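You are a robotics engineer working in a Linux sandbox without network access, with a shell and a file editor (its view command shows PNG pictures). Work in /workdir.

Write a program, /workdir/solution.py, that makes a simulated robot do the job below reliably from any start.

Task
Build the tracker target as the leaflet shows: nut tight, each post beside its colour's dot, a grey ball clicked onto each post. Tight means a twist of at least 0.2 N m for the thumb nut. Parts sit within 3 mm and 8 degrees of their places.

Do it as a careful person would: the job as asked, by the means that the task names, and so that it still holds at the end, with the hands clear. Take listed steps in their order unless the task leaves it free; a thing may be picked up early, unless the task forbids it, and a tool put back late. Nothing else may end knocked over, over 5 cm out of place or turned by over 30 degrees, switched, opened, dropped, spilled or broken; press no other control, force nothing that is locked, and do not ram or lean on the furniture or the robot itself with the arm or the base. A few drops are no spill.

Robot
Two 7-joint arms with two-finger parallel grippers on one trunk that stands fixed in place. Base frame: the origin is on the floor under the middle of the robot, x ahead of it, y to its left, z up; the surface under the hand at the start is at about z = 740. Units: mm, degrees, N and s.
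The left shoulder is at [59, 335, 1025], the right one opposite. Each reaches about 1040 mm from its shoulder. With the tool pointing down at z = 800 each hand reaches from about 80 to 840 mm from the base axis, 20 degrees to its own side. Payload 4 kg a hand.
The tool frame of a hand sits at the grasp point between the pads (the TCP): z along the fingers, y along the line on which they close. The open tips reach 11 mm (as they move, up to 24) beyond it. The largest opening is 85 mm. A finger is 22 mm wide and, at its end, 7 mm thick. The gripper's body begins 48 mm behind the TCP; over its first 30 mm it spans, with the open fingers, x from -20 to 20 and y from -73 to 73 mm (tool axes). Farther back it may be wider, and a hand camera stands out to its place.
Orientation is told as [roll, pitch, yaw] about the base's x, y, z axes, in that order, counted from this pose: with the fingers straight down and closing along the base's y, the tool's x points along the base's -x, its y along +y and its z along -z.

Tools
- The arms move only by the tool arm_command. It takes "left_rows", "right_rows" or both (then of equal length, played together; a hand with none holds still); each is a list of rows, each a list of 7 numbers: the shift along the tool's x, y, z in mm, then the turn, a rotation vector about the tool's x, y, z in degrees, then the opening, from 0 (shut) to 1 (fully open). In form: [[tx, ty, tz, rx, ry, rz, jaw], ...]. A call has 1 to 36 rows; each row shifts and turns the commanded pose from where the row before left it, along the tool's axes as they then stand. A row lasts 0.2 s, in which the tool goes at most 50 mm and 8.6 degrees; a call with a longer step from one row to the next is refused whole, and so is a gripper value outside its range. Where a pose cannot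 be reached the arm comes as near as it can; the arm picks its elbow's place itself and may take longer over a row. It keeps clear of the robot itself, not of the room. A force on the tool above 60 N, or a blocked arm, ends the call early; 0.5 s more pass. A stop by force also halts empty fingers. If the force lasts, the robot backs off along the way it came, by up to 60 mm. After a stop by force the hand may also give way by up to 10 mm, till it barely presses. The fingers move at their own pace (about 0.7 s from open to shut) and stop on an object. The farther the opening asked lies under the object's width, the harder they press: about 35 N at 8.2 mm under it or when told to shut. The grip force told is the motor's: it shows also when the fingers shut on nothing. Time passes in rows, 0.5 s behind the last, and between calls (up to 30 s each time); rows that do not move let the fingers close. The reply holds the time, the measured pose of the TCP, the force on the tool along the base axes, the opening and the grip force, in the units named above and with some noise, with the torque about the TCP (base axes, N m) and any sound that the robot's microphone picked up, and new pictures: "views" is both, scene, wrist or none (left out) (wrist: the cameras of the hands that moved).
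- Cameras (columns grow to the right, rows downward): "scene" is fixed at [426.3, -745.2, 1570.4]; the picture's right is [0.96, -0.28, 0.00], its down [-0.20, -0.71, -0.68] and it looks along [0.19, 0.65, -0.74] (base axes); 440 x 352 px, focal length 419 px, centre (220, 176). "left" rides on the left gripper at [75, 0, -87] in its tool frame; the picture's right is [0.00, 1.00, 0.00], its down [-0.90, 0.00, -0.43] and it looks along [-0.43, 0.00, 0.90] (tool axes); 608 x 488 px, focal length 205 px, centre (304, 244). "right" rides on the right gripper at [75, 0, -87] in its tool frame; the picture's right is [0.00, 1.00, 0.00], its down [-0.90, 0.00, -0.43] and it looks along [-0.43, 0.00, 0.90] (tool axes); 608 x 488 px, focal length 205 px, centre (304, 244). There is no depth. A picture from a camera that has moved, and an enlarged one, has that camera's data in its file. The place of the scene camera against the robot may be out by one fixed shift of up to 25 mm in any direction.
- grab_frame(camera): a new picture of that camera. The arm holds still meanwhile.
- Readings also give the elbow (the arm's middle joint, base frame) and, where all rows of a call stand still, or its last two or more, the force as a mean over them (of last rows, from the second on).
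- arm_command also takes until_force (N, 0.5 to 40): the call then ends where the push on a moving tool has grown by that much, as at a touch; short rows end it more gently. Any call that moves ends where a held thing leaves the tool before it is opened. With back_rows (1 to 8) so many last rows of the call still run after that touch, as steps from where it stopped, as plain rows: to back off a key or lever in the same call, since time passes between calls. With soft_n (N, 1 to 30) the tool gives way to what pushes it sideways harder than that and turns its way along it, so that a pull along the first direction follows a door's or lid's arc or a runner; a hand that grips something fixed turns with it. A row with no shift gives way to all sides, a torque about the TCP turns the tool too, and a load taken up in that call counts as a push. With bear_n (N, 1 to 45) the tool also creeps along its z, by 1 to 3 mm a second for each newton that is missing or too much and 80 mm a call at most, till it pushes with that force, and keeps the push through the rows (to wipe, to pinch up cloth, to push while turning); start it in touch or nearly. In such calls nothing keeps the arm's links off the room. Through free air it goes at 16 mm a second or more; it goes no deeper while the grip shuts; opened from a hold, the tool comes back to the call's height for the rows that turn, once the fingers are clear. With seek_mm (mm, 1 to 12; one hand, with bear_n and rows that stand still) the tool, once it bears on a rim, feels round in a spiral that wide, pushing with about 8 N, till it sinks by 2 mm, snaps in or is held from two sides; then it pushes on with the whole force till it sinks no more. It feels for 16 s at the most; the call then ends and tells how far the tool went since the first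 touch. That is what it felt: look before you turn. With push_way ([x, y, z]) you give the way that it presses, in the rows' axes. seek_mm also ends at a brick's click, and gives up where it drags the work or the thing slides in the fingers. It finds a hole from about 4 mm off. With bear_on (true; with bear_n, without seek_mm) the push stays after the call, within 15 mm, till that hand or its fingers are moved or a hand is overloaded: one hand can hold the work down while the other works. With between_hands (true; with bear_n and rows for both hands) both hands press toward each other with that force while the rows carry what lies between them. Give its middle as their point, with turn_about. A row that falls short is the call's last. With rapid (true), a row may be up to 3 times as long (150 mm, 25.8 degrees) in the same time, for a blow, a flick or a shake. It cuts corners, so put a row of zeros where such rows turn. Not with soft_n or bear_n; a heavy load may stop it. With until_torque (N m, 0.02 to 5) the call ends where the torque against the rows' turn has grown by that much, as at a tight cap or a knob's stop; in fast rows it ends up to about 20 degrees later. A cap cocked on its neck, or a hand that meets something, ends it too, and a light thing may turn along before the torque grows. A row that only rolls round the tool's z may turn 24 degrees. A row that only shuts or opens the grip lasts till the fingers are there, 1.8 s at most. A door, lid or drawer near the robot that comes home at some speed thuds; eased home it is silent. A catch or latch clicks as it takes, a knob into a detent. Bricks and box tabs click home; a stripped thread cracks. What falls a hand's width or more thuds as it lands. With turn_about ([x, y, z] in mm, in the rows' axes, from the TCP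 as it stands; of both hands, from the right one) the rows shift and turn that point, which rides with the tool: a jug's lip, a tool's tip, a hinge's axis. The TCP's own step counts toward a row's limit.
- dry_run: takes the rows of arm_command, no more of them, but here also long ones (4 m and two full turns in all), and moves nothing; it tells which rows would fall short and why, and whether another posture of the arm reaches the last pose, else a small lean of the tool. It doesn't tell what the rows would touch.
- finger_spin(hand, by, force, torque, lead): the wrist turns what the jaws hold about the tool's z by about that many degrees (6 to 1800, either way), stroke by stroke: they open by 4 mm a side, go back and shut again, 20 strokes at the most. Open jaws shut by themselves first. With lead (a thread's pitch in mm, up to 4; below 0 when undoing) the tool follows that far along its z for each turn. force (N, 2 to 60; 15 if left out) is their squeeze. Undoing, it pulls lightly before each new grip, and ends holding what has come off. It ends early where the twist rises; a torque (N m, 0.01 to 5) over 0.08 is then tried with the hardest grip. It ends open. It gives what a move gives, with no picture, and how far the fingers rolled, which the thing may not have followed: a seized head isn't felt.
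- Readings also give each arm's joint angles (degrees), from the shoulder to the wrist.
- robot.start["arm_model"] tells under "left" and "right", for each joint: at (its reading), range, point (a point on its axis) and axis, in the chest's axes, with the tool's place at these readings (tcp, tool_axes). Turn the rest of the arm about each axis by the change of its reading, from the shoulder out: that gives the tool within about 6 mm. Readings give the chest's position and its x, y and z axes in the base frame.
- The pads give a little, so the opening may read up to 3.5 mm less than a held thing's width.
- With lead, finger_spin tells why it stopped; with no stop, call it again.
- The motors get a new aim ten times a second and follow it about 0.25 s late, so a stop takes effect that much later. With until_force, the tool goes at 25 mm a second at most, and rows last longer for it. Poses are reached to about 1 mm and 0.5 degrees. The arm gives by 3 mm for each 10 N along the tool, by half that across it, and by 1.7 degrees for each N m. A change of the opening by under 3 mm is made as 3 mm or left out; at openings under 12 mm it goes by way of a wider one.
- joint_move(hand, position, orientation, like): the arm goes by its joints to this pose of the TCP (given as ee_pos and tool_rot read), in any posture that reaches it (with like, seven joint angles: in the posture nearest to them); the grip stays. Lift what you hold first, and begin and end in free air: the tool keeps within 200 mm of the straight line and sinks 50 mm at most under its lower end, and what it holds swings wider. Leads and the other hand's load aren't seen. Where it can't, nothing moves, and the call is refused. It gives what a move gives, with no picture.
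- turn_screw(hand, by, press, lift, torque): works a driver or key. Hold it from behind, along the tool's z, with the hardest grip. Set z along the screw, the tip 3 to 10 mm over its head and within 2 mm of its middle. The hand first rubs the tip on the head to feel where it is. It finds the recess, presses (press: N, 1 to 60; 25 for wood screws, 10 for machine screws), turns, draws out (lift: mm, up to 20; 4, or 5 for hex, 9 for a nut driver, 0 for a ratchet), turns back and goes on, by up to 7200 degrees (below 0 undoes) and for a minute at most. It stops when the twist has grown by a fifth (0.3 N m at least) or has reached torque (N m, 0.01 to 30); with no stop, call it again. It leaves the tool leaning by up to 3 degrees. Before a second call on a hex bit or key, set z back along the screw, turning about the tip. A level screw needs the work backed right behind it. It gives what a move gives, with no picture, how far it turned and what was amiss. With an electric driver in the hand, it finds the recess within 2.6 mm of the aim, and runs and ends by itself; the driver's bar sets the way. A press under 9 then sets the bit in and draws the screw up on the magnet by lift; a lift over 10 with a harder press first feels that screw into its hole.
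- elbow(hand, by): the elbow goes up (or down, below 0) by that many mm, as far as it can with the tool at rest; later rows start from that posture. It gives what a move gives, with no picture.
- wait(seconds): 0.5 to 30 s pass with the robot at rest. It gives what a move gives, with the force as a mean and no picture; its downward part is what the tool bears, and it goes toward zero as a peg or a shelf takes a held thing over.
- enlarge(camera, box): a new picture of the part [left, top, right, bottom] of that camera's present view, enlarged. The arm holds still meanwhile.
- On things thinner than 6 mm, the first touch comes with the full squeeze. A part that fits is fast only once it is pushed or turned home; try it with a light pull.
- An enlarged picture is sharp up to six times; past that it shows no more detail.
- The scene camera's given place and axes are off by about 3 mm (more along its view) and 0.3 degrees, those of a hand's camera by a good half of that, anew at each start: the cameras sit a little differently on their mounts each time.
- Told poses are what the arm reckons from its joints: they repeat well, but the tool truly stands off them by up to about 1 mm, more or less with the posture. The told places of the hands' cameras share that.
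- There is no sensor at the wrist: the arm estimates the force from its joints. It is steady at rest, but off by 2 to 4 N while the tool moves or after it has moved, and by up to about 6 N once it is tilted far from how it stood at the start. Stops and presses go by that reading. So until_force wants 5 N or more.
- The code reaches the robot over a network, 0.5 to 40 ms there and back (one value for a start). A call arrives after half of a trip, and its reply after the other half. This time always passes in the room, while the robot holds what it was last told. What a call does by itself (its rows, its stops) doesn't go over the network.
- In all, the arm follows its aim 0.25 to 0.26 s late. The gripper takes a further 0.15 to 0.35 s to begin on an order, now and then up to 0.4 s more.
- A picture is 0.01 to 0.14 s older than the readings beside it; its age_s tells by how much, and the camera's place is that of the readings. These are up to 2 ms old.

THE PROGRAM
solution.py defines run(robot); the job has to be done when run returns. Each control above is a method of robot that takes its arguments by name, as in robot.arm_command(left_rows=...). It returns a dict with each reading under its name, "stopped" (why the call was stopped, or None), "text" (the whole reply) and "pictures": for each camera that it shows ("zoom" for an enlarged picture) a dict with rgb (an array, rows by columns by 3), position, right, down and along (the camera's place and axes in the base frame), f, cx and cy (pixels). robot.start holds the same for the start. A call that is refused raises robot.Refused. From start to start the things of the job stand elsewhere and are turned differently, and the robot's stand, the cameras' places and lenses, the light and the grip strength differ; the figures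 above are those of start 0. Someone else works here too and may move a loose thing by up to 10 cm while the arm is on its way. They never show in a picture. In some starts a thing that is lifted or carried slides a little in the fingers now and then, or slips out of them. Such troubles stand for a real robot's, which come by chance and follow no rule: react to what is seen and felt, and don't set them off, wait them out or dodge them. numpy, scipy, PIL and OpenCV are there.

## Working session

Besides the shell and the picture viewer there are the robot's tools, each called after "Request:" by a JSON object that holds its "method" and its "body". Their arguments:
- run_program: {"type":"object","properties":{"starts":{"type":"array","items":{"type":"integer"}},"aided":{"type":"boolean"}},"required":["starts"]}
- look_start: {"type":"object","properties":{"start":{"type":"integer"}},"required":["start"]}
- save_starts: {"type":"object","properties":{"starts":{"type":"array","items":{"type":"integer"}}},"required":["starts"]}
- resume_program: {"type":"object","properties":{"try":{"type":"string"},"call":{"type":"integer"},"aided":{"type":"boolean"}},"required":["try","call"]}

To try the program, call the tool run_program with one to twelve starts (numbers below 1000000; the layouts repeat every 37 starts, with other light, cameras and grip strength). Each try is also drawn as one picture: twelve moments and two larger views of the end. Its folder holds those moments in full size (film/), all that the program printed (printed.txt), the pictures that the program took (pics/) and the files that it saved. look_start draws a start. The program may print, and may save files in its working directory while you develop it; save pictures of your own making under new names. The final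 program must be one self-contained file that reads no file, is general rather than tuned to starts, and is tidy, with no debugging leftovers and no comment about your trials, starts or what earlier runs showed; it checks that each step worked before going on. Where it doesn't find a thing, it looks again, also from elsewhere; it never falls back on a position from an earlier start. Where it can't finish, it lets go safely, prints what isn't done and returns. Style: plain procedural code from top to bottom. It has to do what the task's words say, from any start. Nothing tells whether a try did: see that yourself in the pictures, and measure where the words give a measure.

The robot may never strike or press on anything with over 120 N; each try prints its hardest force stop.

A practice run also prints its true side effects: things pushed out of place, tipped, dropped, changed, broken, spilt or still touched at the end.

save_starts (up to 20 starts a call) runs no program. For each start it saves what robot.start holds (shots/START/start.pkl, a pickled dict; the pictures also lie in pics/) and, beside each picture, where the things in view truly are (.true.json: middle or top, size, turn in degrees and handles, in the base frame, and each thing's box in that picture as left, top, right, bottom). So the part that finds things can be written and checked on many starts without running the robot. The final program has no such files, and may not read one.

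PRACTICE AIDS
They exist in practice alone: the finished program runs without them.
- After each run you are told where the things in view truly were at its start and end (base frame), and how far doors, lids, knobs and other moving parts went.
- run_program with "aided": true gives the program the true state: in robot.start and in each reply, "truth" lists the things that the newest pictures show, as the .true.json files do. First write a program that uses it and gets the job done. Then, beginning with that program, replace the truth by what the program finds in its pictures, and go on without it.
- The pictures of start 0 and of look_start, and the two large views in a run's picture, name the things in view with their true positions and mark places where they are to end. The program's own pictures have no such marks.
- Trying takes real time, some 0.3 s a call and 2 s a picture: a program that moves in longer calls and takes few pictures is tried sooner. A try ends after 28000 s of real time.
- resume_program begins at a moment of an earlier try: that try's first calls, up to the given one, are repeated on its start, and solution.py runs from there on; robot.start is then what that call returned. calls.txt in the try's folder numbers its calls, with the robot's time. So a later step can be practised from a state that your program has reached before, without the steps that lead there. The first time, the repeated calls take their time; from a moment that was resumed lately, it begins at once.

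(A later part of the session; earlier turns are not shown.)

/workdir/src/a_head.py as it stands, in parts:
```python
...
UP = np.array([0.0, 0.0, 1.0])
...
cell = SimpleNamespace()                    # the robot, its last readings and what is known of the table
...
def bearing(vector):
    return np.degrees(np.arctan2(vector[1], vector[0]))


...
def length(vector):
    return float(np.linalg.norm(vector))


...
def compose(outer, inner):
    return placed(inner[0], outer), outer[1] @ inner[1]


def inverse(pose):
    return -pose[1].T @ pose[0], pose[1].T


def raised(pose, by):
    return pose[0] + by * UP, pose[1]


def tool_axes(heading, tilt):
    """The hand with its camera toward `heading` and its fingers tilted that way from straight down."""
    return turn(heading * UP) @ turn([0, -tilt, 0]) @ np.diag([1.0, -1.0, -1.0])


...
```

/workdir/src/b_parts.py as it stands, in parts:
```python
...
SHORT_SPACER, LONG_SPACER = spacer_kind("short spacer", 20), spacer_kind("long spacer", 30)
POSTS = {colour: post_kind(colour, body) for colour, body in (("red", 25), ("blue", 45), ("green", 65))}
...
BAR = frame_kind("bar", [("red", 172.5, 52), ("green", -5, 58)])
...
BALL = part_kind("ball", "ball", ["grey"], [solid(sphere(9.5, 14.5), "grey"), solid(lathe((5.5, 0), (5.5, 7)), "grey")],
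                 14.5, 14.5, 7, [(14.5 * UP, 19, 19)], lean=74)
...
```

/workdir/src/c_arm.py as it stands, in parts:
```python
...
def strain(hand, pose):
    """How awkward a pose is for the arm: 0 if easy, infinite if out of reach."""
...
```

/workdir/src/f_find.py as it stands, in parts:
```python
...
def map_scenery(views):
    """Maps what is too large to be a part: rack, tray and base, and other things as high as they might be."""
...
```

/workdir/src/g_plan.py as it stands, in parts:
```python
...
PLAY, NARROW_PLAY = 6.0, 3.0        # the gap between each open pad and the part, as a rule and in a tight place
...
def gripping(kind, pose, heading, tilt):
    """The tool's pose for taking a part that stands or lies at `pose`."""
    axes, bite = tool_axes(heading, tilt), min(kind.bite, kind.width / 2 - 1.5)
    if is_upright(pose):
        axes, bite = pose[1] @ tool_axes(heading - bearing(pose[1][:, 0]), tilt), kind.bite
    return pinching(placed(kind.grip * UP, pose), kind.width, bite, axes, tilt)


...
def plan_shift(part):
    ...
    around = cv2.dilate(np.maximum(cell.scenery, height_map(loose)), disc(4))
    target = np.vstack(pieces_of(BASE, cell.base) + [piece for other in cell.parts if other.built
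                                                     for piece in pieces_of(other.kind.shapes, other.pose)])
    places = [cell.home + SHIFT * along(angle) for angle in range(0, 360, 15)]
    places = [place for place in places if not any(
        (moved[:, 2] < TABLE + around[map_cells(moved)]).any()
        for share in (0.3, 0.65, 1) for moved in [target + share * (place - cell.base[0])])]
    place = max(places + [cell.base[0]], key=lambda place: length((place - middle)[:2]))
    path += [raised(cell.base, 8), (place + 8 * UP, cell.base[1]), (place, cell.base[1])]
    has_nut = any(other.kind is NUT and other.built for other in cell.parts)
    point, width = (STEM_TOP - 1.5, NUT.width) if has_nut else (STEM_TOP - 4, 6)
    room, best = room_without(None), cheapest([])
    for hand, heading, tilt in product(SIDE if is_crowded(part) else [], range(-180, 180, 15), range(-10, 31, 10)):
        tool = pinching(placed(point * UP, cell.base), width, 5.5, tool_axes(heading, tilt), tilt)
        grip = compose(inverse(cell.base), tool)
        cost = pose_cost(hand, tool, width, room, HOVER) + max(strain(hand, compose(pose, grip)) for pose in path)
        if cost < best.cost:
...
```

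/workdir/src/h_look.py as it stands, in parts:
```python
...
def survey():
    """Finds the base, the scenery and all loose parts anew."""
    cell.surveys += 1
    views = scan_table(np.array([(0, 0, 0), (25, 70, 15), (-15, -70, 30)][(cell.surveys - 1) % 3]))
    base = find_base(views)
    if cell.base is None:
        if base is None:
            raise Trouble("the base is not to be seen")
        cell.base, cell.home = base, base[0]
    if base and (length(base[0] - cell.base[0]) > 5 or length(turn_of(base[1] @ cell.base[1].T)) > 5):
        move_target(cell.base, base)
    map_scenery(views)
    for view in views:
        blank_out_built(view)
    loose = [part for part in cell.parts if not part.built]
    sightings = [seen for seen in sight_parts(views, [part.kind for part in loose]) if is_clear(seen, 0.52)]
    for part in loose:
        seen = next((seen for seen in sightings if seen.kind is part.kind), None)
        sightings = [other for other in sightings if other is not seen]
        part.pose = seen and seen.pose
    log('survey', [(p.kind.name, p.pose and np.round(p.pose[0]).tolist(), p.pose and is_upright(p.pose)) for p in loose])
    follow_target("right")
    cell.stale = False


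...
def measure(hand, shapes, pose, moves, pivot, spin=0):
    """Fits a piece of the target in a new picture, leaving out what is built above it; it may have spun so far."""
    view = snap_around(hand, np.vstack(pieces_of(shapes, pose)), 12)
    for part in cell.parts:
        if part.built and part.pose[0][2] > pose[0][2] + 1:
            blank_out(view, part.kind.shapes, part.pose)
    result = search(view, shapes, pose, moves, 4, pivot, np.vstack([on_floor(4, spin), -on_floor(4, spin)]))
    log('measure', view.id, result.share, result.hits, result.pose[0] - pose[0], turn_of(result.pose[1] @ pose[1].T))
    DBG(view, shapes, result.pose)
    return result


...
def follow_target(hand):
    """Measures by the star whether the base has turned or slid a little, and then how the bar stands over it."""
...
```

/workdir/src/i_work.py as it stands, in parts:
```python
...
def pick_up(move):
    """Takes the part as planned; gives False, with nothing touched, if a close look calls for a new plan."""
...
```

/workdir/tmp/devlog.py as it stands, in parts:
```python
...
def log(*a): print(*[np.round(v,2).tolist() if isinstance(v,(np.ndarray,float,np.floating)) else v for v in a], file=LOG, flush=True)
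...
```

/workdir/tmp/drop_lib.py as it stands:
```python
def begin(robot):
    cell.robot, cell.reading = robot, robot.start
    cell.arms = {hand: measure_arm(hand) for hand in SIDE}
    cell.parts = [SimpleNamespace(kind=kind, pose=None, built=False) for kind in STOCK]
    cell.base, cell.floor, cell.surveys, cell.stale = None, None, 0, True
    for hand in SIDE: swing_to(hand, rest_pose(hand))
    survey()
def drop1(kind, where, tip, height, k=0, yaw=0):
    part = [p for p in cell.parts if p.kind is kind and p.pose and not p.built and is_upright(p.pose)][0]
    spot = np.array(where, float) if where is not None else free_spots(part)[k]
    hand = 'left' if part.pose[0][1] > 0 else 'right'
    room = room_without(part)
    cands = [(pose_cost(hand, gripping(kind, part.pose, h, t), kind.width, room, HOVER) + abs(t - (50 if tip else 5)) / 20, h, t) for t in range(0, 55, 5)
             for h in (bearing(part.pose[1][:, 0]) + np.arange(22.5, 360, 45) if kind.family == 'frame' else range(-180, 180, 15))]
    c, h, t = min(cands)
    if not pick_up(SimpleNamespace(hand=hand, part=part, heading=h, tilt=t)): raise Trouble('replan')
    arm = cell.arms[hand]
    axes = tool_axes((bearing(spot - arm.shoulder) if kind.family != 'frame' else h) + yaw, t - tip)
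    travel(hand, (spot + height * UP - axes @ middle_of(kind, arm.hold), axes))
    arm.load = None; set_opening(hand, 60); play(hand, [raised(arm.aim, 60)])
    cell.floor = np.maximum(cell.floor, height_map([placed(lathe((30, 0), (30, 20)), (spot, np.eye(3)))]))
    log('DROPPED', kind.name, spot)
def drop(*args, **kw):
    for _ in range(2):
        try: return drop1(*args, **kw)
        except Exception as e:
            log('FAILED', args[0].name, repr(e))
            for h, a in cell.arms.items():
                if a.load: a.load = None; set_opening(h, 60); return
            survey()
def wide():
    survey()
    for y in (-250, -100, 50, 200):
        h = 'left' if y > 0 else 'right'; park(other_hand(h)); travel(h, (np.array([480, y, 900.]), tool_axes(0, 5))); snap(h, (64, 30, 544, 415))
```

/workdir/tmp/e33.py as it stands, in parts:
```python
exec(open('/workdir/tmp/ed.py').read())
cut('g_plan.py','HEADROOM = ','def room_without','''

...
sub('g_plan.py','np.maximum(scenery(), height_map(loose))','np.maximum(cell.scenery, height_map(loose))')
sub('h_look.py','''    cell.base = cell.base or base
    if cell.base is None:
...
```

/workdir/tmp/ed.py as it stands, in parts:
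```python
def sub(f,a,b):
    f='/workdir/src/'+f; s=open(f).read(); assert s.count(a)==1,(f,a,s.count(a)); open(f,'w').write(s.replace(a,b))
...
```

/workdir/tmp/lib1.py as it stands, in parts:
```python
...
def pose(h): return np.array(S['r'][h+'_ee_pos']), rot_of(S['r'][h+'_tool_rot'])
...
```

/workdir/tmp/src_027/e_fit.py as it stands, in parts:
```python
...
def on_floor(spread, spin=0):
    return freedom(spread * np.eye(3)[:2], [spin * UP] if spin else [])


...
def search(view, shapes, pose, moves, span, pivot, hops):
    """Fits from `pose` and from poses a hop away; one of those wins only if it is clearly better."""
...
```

Request:
{"method": "resume_program", "body": {"try": "029_start12", "call": 524, "aided": true}}

```text
start 12: the program ran to its end; ended at 1520 s after 117 calls; force stops 0; side effects: none; picture: runs/030_start12/film.png
truly, at the start (base frame, mm): short spacer middle [451.0, 33.0, 750.0], turned -61.0 degrees; four-armed star middle [791.0, 354.0, 748.0], turned 135.0 degrees; long spacer middle [518.0, 3.0, 755.0], turned 79.0 degrees; two-armed bar middle [742.0, 31.0, 748.0], turned 19.0 degrees; long post middle [637.0, 355.0, 784.0], turned -90.0 degrees; medium post middle [583.0, 305.0, 774.0], turned -90.0 degrees; short post middle [747.0, 146.0, 760.0], turned -12.0 degrees; medium post middle [637.0, 305.0, 774.0], turned -90.0 degrees; long post middle [637.0, 255.0, 784.0], turned -90.0 degrees; short post middle [428.0, 194.0, 760.0], turned 166.0 degrees; thumb nut middle [658.0, -121.0, 747.0], turned 109.0 degrees; marker ball middle [491.0, -66.0, 752.0], turned 172.0 degrees; marker ball middle [583.0, -295.0, 760.0], turned -90.0 degrees; marker ball middle [613.0, -368.0, 760.0],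 turned -163.0 degrees; marker ball middle [637.0, -245.0, 760.0], turned -90.0 degrees; marker ball middle [727.0, -141.0, 752.0], turned 38.0 degrees
truly, at the end (base frame, mm): four-armed star middle [618.0, 42.0, 784.0], turned -89.0 degrees; long spacer middle [616.0, 40.0, 807.0], turned 89.0 degrees; two-armed bar middle [619.0, 40.0, 830.0], turned -92.0 degrees; long post middle [637.0, 355.0, 784.0], turned -90.0 degrees; medium post middle [583.0, 305.0, 774.0], turned -90.0 degrees; short post middle [747.0, 146.0, 760.0], turned -12.0 degrees; medium post middle [637.0, 305.0, 774.0], turned -90.0 degrees; long post middle [637.0, 255.0, 784.0], turned -90.0 degrees; short post middle [428.0, 194.0, 760.0], turned 166.0 degrees; thumb nut middle [641.0, -93.0, 747.0], turned -61.0 degrees; marker ball middle [491.0, -66.0, 752.0], turned 172.0 degrees; marker ball middle [583.0, -295.0, 760.0], turned -90.0 degrees; marker ball middle [613.0, -368.0, 760.0], turned -163.0 degrees; marker ball middle [637.0, -245.0, 760.0], turned -90.0 degrees; marker ball middle [727.0, -141.0, 752.0], turned 38.0 degrees; marker ball middle [788.0, -289.0, 752.0], turned 174.0 degrees
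```

```bash
cd /workdir; grep -v -E "^survey|search|^measure" runs/030_start12/log.txt | awk '/^PLAN/{f=1} f' | sed -e 's/\[-\?[0-9]*, -\?[0-9]*, -\?[0-9]*, -\?[0-9]*, -\?[0-9]*, -\?[0-9]*, -\?[0-9]*\]//' -e 's/, / /g' -e 's/\.0\b//g' | head -42 | cut -c1-130;  grep -E "^(PLAN|base|target)" runs/030_start12/log.txt
```

```text
PLAN shift right 0.53
0 0 [614.13 45.57 740] 25
  45 arm_c r 1390.7 [629 5.3 918.8] 0.2 0.1 F [1.1 -1.5 0.2] w 18.4 0.1   
  46 arm_c r 1391.8 [628.3 5.3 893.9] 0.2 0.1 F [1.1 -2.2 -0.7] w 18.4 0.2   
  47 arm_c r 1394.1 [628.2 5.5 863.6] 0.2 0.1 F [0.6 -1.5 0.1] w 18.4 0.1  {'until_force': 8} 
  48 arm_c r 1396.6 [628.2 5 863.7] 0.2 0.1 F [0.5 -3.3 0.3] w 5.4 24.4   
  49 arm_c r 1398.3 [628.4 1.3 865.1] 0.3 -0.4 F [0.7 3.4 -5.3] w 5.4 24.2   
T 0 [0.33 -0.15 -0.01] [('four-' [626 6 785] 1) ('thumb' [633 -46 764] 1)]
  50 arm_c r 1400.2 [630.9 -16.1 871.1] 0.1 -1.9 F [1.2 3.8 -3.2] w 5.4 24.3   
T 2 [0.18 0.22 0.06] [('four-' [627 -1 793] 9) ('thumb' [633 -49 764] 9)]
  51 arm_c r 1402.2 [634.2 -34.9 874.8] -0.5 -3.7 F [1.9 4.1 -4.3] w 5.4 24.3   
T 4 [0.17 0.31 0.11] [('four-' [629 -9 799] 17) ('thumb' [634 -53 764] 17)]
  52 arm_c r 1404.1 [637.1 -53.9 876.2] -1.3 -5.2 F [2.2 4.9 -3.4] w 5.4 24.2   
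T 6 [-0.15 0.14 0.11] [('four-' [631 -18 805] 25) ('thumb' [634 -57 764] 25)]
  53 arm_c r 1406 [640.2 -73.3 874.4] -2 -7.6 F [1.5 4.9 -0.5] w 5.4 24.3   
T 8 [-0.2 -0.07 0.1] [('four-' [633 -27 809] 33) ('thumb' [634 -60 763] 33)]
  54 arm_c r 1407.7 [641.2 -82.6 872.5] -2.6 -9.3 F [1.1 4.8 -1.8] w 5.4 24   
T 10 [-0.08 0.04 0.29] [('four-' [634 -32 811] 37) ('thumb' [641 -93 747] 180)]
  55 arm_c r 1409.6 [639.1 -64.1 875.7] -1.8 -6.5 F [1.9 3.8 -1.9] w 5.4 24.1   
T 12 [0.08 0.03 0.1] [('four-' [633 -23 807] 29) ('thumb' [641 -93 747] 180)]
  56 arm_c r 1411.5 [635.6 -44.2 875.9] -0.6 -4.2 F [2.7 3.8 -3] w 5.4 23.9   
T 14 [0.23 0.28 0.28] [('four-' [631 -13 802] 21) ('thumb' [641 -93 747] 180)]
  57 arm_c r 1413.4 [633.6 -25.7 873.5] -0.1 -2.8 F [2.2 3.4 -4.1] w 5.4 24   
T 16 [0.06 0.11 0.18] [('four-' [631 -5 796] 13) ('thumb' [641 -93 747] 180)]
  58 arm_c r 1415.3 [630.9 -7.7 868.7] 0.1 -1.1 F [2.6 2.9 -5.5] w 5.4 23.8   
T 18 [0.21 -0.03 0.06] [('four-' [630 2 789] 5) ('thumb' [641 -93 747] 180)]
  59 arm_c r 1417.3 [632.4 3.8 864.4] -0.3 0.4 F [4.3 -4.4 -0.5] w 5.4 24   
T 20 [0.26 -0.31 0.23] [('four-' [631 5 784] 0) ('thumb' [641 -93 747] 180)]
  60 arm_c r 1420.2 [619.2 41.6 865.5] -0.3 -0.2 F [3 -5.9 -8.3] w 5.4 24   
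T 22 [0.26 -0.06 0.15] [('four-' [618 42 785] 1) ('thumb' [641 -93 747] 180)]
  61 arm_c r 1421.7 [619.4 40.6 865] -0.3 -0.1 F [-0.6 -9.5 1.3] w 5.4 24.3   
T 24 [0.23 0.11 0.17] [('four-' [618 42 784] 0) ('thumb' [641 -93 747] 180)]
target [-10.24 40.02 -0] [0 0 0]
  62 arm_c r 1424.4 [619.4 40.5 865] -0.3 -0.1 F [1.9 -1.3 -0.4] w 18 0   
  63 arm_c r 1425.5 [619.4 45.9 884.4] 0.1 0 F [0.3 -1.8 -0.5] w 18 0   
  64 arm_c r 1427.2 [619.1 45.6 919.2] 0 0 F [1.3 -2.5 -0.3] w 18 0.1   
  65 arm_c r 1432.8 [538.6 -326.8 954.3] 0 -0 F [0.5 -1.6 0.9] w 18 0   
  66 arm_c r 1438.3 [330.4 -479.7 981.9] 0 0 F [1.8 -0.8 0.1] w 18 0   
  67 arm_c l 1441.8 [454.7 550.4 989.7] 0 -0.2 F [-0.6 -1.8 0] w 85.3 0.1   
  69 arm_c l 1445.4 [555.1 550 990.3] -0.2 16 F [-0.7 -0.7 3.2] w 85.3 0   
  71 arm_c l 1448.8 [634.6 550.1 989.7] 0 32.2 F [-0.1 -0.6 -1.1] w 85.3 0   
  73 arm_c l 1454.4 [635 310.2 990.1] 0 32.2 F [0.9 -0.1 -0.2] w 85.3 0.1   
base 0.75
target [-0.63, 0.55, 0.0] [0.0, 0.0, -5.26]
target [-0.0, 0.0, 0.0] [0.0, 0.0, 5.79]
PLAN shift right 0.53
target [-10.24, 40.02, -0.0] [0.0, 0.0, 0.0]
base 0.81
target [1.1, -4.71, 0.0] [0.0, 0.0, -11.99]
target [0.0, -0.0, 0.0] [0.0, 0.0, 6.47]
PLAN rescue right 1.25
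```

```bash
cd /workdir; cat > tmp/e34.py <<'E'
exec(open('/workdir/tmp/ed.py').read())
sub('g_plan.py','[raised(cell.base, 8), (place + 8 * UP, cell.base[1]), (place, cell.base[1])]','[raised(cell.base, 12), (place + 12 * UP, cell.base[1]), (place, cell.base[1])]')
sub('h_look.py','''    map_scenery(views)
    for view in views:''','''    map_scenery(views)
    follow_target("right")
    for view in views:''')
sub('h_look.py','''    follow_target("right")
    cell.stale = False''','''    cell.stale = False''')
sub('h_look.py','np.vstack([on_floor(4, spin), -on_floor(4, spin)]))','hops)')
sub('h_look.py','''    result = search(view, shapes, pose, moves, 4, pivot, hops)''','''    hops = [sign * hop for hop in [*on_floor(4, spin), *on_floor(0, 2 * spin)[2:]] for sign in (1, -1)]
    result = search(view, shapes, pose, moves, 4, pivot, hops)''')
E
python tmp/e34.py
python - <<'E'
s=open('/workdir/tmp/drop_lib.py').read()
s=s.replace("if not pick_up(SimpleNamespace(hand=hand, part=part, heading=h, tilt=t)):","if not pick_up(SimpleNamespace(hand=hand, part=part, grip=compose(inverse(part.pose), gripping(kind, part.pose, h, t)), width=kind.width, play=PLAY)):")
s=s.replace("    axes = tool_axes((bearing","    if strain(hand, (spot + 40 * UP, tool_axes(bearing(spot - arm.shoulder), t - tip))) == np.inf: log('UNREACH')\n    axes = tool_axes((bearing")
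open('/workdir/tmp/drop_lib.py','w').write(s)
E
cat tmp/drop_lib.py > tmp/drop3.py; cat >> tmp/drop3.py <<'E'
def run(robot):
    begin(robot)
    b = cell.base[0]; rng = np.random.default_rng(int(b[0] + b[1] + 1000))
    free = sorted([h for h in cell.holes if not any(p.pose and length(p.pose[0] - h) < 8 for p in cell.parts)], key=lambda h: h[1])
    log(free)
    drop(SHORT_SPACER, np.array([*(free[0][:2] + [-6, -12]), 740]), 0, 48)
    drop(LONG_SPACER, np.array([*(free[-1][:2] + [-3, 10]), 740]), 70, 42)
    drop(BALL, b + [-20, -35, 0], 0, 45)
    drop(BALL, b + [30, -30, 0], 60, 50)
    drop(POSTS['green'], b + [-58, 20, 0], 80, 40)
    drop(BAR, b + [-150, -120, 0], 115, 62)
    wide()
E
tmp/mk.sh tmp/drop3.py
```

```text
1639 solution.py
```

Request:
{"method": "run_program", "body": {"starts": [20,21,23,25], "aided": true}}

```text
start 20: the program ran to its end; ended at 383 s after 169 calls; force stops 0; side effects: none; picture: runs/031_start20/film.png
truly, at the start (base frame, mm): short spacer middle [729.0, -129.0, 750.0], turned -12.0 degrees; four-armed star middle [742.0, 103.0, 748.0], turned 176.0 degrees; long spacer middle [456.0, -413.0, 755.0], turned 111.0 degrees; two-armed bar middle [739.0, -233.0, 748.0], turned -69.0 degrees; long post middle [587.0, 205.0, 784.0], turned -90.0 degrees; medium post middle [533.0, 155.0, 774.0], turned -90.0 degrees; short post middle [502.0, 121.0, 760.0], turned -26.0 degrees; medium post middle [587.0, 155.0, 774.0], turned -90.0 degrees; long post middle [587.0, 105.0, 784.0], turned -90.0 degrees; short post middle [448.0, 173.0, 760.0], turned 19.0 degrees; thumb nut middle [555.0, -329.0, 747.0], turned -13.0 degrees; marker ball middle [485.0, -335.0, 752.0], turned 79.0 degrees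; marker ball middle [518.0, -383.0, 760.0], turned -117.0 degrees; marker ball middle [357.0, -352.0, 752.0], turned 115.0 degrees; marker ball middle [658.0, -311.0, 752.0], turned 50.0 degrees; marker ball middle [700.0, -352.0, 752.0], turned 65.0 degrees
truly, at the end (base frame, mm): short spacer middle [525.0, 97.0, 764.0], turned -32.0 degrees; four-armed star middle [742.0, 103.0, 748.0], turned 176.0 degrees; long spacer middle [513.0, -65.0, 750.0], turned 148.0 degrees; two-armed bar middle [407.0, -326.0, 748.0], turned -2.0 degrees; long post middle [511.0, -97.0, 746.0], turned 105.0 degrees; medium post middle [533.0, 155.0, 774.0], turned -90.0 degrees; short post middle [502.0, 121.0, 760.0], turned -26.0 degrees; medium post middle [587.0, 155.0, 774.0], turned -90.0 degrees; long post middle [587.0, 105.0, 784.0], turned -90.0 degrees; short post middle [448.0, 173.0, 760.0], turned 19.0 degrees; thumb nut middle [555.0, -329.0, 747.0], turned -13.0 degrees; marker ball middle [485.0, -335.0, 752.0], turned 79.0 degrees; marker ball middle [518.0, -383.0, 760.0], turned -117.0 degrees; marker ball middle [357.0, -352.0, 752.0], turned 115.0 degrees; marker ball middle [555.0, -178.0, 768.0], turned 61.0 degrees; marker ball middle [637.0, -105.0, 748.0], turned -100.0 degrees

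start 21: the program ran to its end; ended at 414 s after 179 calls; force stops 0; side effects: none; picture: runs/031_start21/film.png
truly, at the start (base frame, mm): short spacer middle [518.0, -88.0, 750.0], turned -151.0 degrees; four-armed star middle [809.0, 169.0, 748.0], turned 82.0 degrees; long spacer middle [623.0, 54.0, 755.0], turned 138.0 degrees; two-armed bar middle [650.0, -145.0, 748.0], turned -85.0 degrees; long post middle [687.0, 305.0, 784.0], turned -90.0 degrees; medium post middle [633.0, 255.0, 774.0], turned -90.0 degrees; short post middle [498.0, 182.0, 760.0], turned 102.0 degrees; medium post middle [687.0, 255.0, 774.0], turned -90.0 degrees; long post middle [687.0, 205.0, 784.0], turned -90.0 degrees; short post middle [497.0, 252.0, 760.0], turned 101.0 degrees; thumb nut middle [771.0, -72.0, 747.0], turned 92.0 degrees; marker ball middle [643.0, -217.0, 752.0], turned -77.0 degrees; marker ball middle [633.0, -345.0, 760.0], turned -90.0 degrees; marker ball middle [569.0, -322.0, 752.0], turned 135.0 degrees; marker ball middle [697.0, -194.0, 752.0], turned 14.0 degrees; marker ball middle [687.0, -345.0, 760.0], turned -90.0 degrees
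truly, at the end (base frame, mm): short spacer middle [619.0, 185.0, 764.0], turned -139.0 degrees; four-armed star middle [809.0, 169.0, 748.0], turned 82.0 degrees; long spacer middle [637.0, 319.0, 764.0], turned 87.0 degrees; two-armed bar middle [476.0, -149.0, 748.0], turned -77.0 degrees; long post middle [574.0, -19.0, 746.0], turned 51.0 degrees; medium post middle [633.0, 255.0, 774.0], turned -90.0 degrees; short post middle [498.0, 182.0, 760.0], turned 102.0 degrees; medium post middle [687.0, 255.0, 774.0], turned -90.0 degrees; long post middle [687.0, 205.0, 784.0], turned -90.0 degrees; short post middle [497.0, 252.0, 760.0], turned 101.0 degrees; thumb nut middle [771.0, -72.0, 747.0], turned 92.0 degrees; marker ball middle [643.0, -217.0, 752.0], turned -77.0 degrees; marker ball middle [633.0, -345.0, 760.0], turned -90.0 degrees; marker ball middle [646.0, -76.0, 768.0], turned 155.0 degrees; marker ball middle [697.0, -194.0, 752.0], turned 14.0 degrees; marker ball middle [716.0, -65.0, 765.0], turned -29.0 degrees

start 23: the program ran to its end; ended at 570 s after 233 calls; force stops 0; side effects: none; picture: runs/031_start23/film.png
truly, at the start (base frame, mm): short spacer middle [572.0, 63.0, 750.0], turned -39.0 degrees; four-armed star middle [856.0, 121.0, 748.0], turned 23.0 degrees; long spacer middle [643.0, -556.0, 755.0], turned 43.0 degrees; two-armed bar middle [450.0, -197.0, 748.0], turned 110.0 degrees; long post middle [637.0, 255.0, 784.0], turned -90.0 degrees; medium post middle [583.0, 205.0, 774.0], turned -90.0 degrees; short post middle [352.0, 18.0, 760.0], turned 9.0 degrees; medium post middle [637.0, 205.0, 774.0], turned -90.0 degrees; long post middle [637.0, 155.0, 784.0], turned -90.0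 degrees; short post middle [401.0, 231.0, 760.0], turned 38.0 degrees; thumb nut middle [546.0, -194.0, 747.0], turned 79.0 degrees; marker ball middle [526.0, -310.0, 752.0], turned -159.0 degrees; marker ball middle [470.0, -272.0, 752.0], turned -139.0 degrees; marker ball middle [508.0, -369.0, 752.0], turned 28.0 degrees; marker ball middle [600.0, -273.0, 752.0], turned -107.0 degrees; marker ball middle [618.0, -370.0, 760.0], turned -138.0 degrees
truly, at the end (base frame, mm): short spacer middle [576.0, 140.0, 764.0], turned -37.0 degrees; four-armed star middle [856.0, 121.0, 748.0], turned 23.0 degrees; long spacer middle [614.0, -555.0, 750.0], turned 111.0 degrees; two-armed bar middle [335.0, -232.0, 748.0], turned -104.0 degrees; long post middle [637.0, 255.0, 784.0], turned -90.0 degrees; medium post middle [583.0, 205.0, 774.0], turned -90.0 degrees; short post middle [352.0, 18.0, 760.0], turned 9.0 degrees; medium post middle [637.0, 205.0, 774.0], turned -90.0 degrees; long post middle [492.0, -17.0, 746.0], turned -122.0 degrees; short post middle [401.0, 231.0, 760.0], turned 38.0 degrees; thumb nut middle [546.0, -194.0, 747.0], turned 79.0 degrees; marker ball middle [526.0, -310.0, 752.0], turned -159.0 degrees; marker ball middle [470.0, -272.0, 752.0], turned -139.0 degrees; marker ball middle [646.0, -206.0, 748.0], turned 84.0 degrees; marker ball middle [600.0, -273.0, 752.0], turned -107.0 degrees; marker ball middle [578.0, -123.0, 764.0], turned 149.0 degrees

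start 25: the program ran to its end; ended at 513 s after 213 calls; force stops 0; side effects: none; picture: runs/031_start25/film.png
truly, at the start (base frame, mm): short spacer middle [473.0, -50.0, 750.0], turned 85.0 degrees; four-armed star middle [762.0, 279.0, 748.0], turned -109.0 degrees; long spacer middle [579.0, -445.0, 755.0], turned 176.0 degrees; two-armed bar middle [657.0, -142.0, 748.0], turned -156.0 degrees; long post middle [587.0, 355.0, 784.0], turned -90.0 degrees; medium post middle [533.0, 305.0, 774.0], turned -90.0 degrees; short post middle [335.0, 179.0, 760.0], turned -5.0 degrees; medium post middle [587.0, 305.0, 774.0], turned -90.0 degrees; long post middle [587.0, 255.0, 784.0], turned -90.0 degrees; short post middle [362.0, 270.0, 760.0], turned 119.0 degrees; thumb nut middle [520.0, -146.0, 747.0], turned 51.0 degrees; marker ball middle [361.0, -174.0, 752.0], turned -159.0 degrees; marker ball middle [438.0, -198.0, 752.0], turned -88.0 degrees; marker ball middle [447.0, -320.0, 748.0], turned -119.0 degrees; marker ball middle [581.0, -93.0, 752.0], turned 78.0 degrees; marker ball middle [548.0, -247.0, 760.0], turned 7.0 degrees
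truly, at the end (base frame, mm): short spacer middle [531.0, 238.0, 764.0], turned 116.0 degrees; four-armed star middle [762.0, 279.0, 748.0], turned -109.0 degrees; long spacer middle [543.0, 421.0, 750.0], turned -97.0 degrees; two-armed bar middle [424.0, -108.0, 754.0], turned -100.0 degrees; long post middle [587.0, 355.0, 784.0], turned -90.0 degrees; medium post middle [533.0, 305.0, 774.0], turned -90.0 degrees; short post middle [335.0, 179.0, 760.0], turned -5.0 degrees; medium post middle [587.0, 305.0, 774.0], turned -90.0 degrees; long post middle [512.0, 53.0, 755.0], turned -117.0 degrees; short post middle [362.0, 270.0, 760.0], turned 119.0 degrees; thumb nut middle [520.0, -146.0, 747.0], turned 51.0 degrees; marker ball middle [361.0, -174.0, 752.0], turned -159.0 degrees; marker ball middle [438.0, -198.0, 752.0], turned -88.0 degrees; marker ball middle [447.0, -320.0, 748.0], turned -119.0 degrees; marker ball middle [728.0, 21.0, 748.0], turned 17.0 degrees; marker ball middle [623.0, -87.0, 748.0], turned -164.0 degrees
```

```bash
cd /workdir; ls; wc -l src/*; cat tmp/mk.sh; ls runs | tail -40
```

```text
__pycache__
pics
runs
shots
solution.py
src
start0
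tmp
  101 src/a_head.py
  108 src/b_parts.py
  114 src/c_arm.py
  105 src/d_cam.py
  105 src/e_fit.py
  253 src/f_find.py
  310 src/g_plan.py
  185 src/h_look.py
  276 src/i_work.py
 1557 total
#!/bin/bash
# usage: mk.sh runfile  -> dev build with logging
cd /workdir; cat src/[a-y]_*.py tmp/devlog.py "$@" > solution.py; python -m py_compile solution.py && wc -l solution.py
022_start16
023_start2
024_start1
024_start10
024_start11
024_start16
024_start2
024_start3
024_start4
024_start5
024_start6
024_start7
024_start8
024_start9
025_start38
025_start40
025_start41
025_start43
025_start48
025_start53
026_start43
027_start10
027_start24
027_start4
027_start6
028_start10
028_start24
028_start4
028_start6
029_start12
029_start14
029_start15
029_start17
029_start18
029_start19
030_start12
031_start20
031_start21
031_start23
031_start25
```

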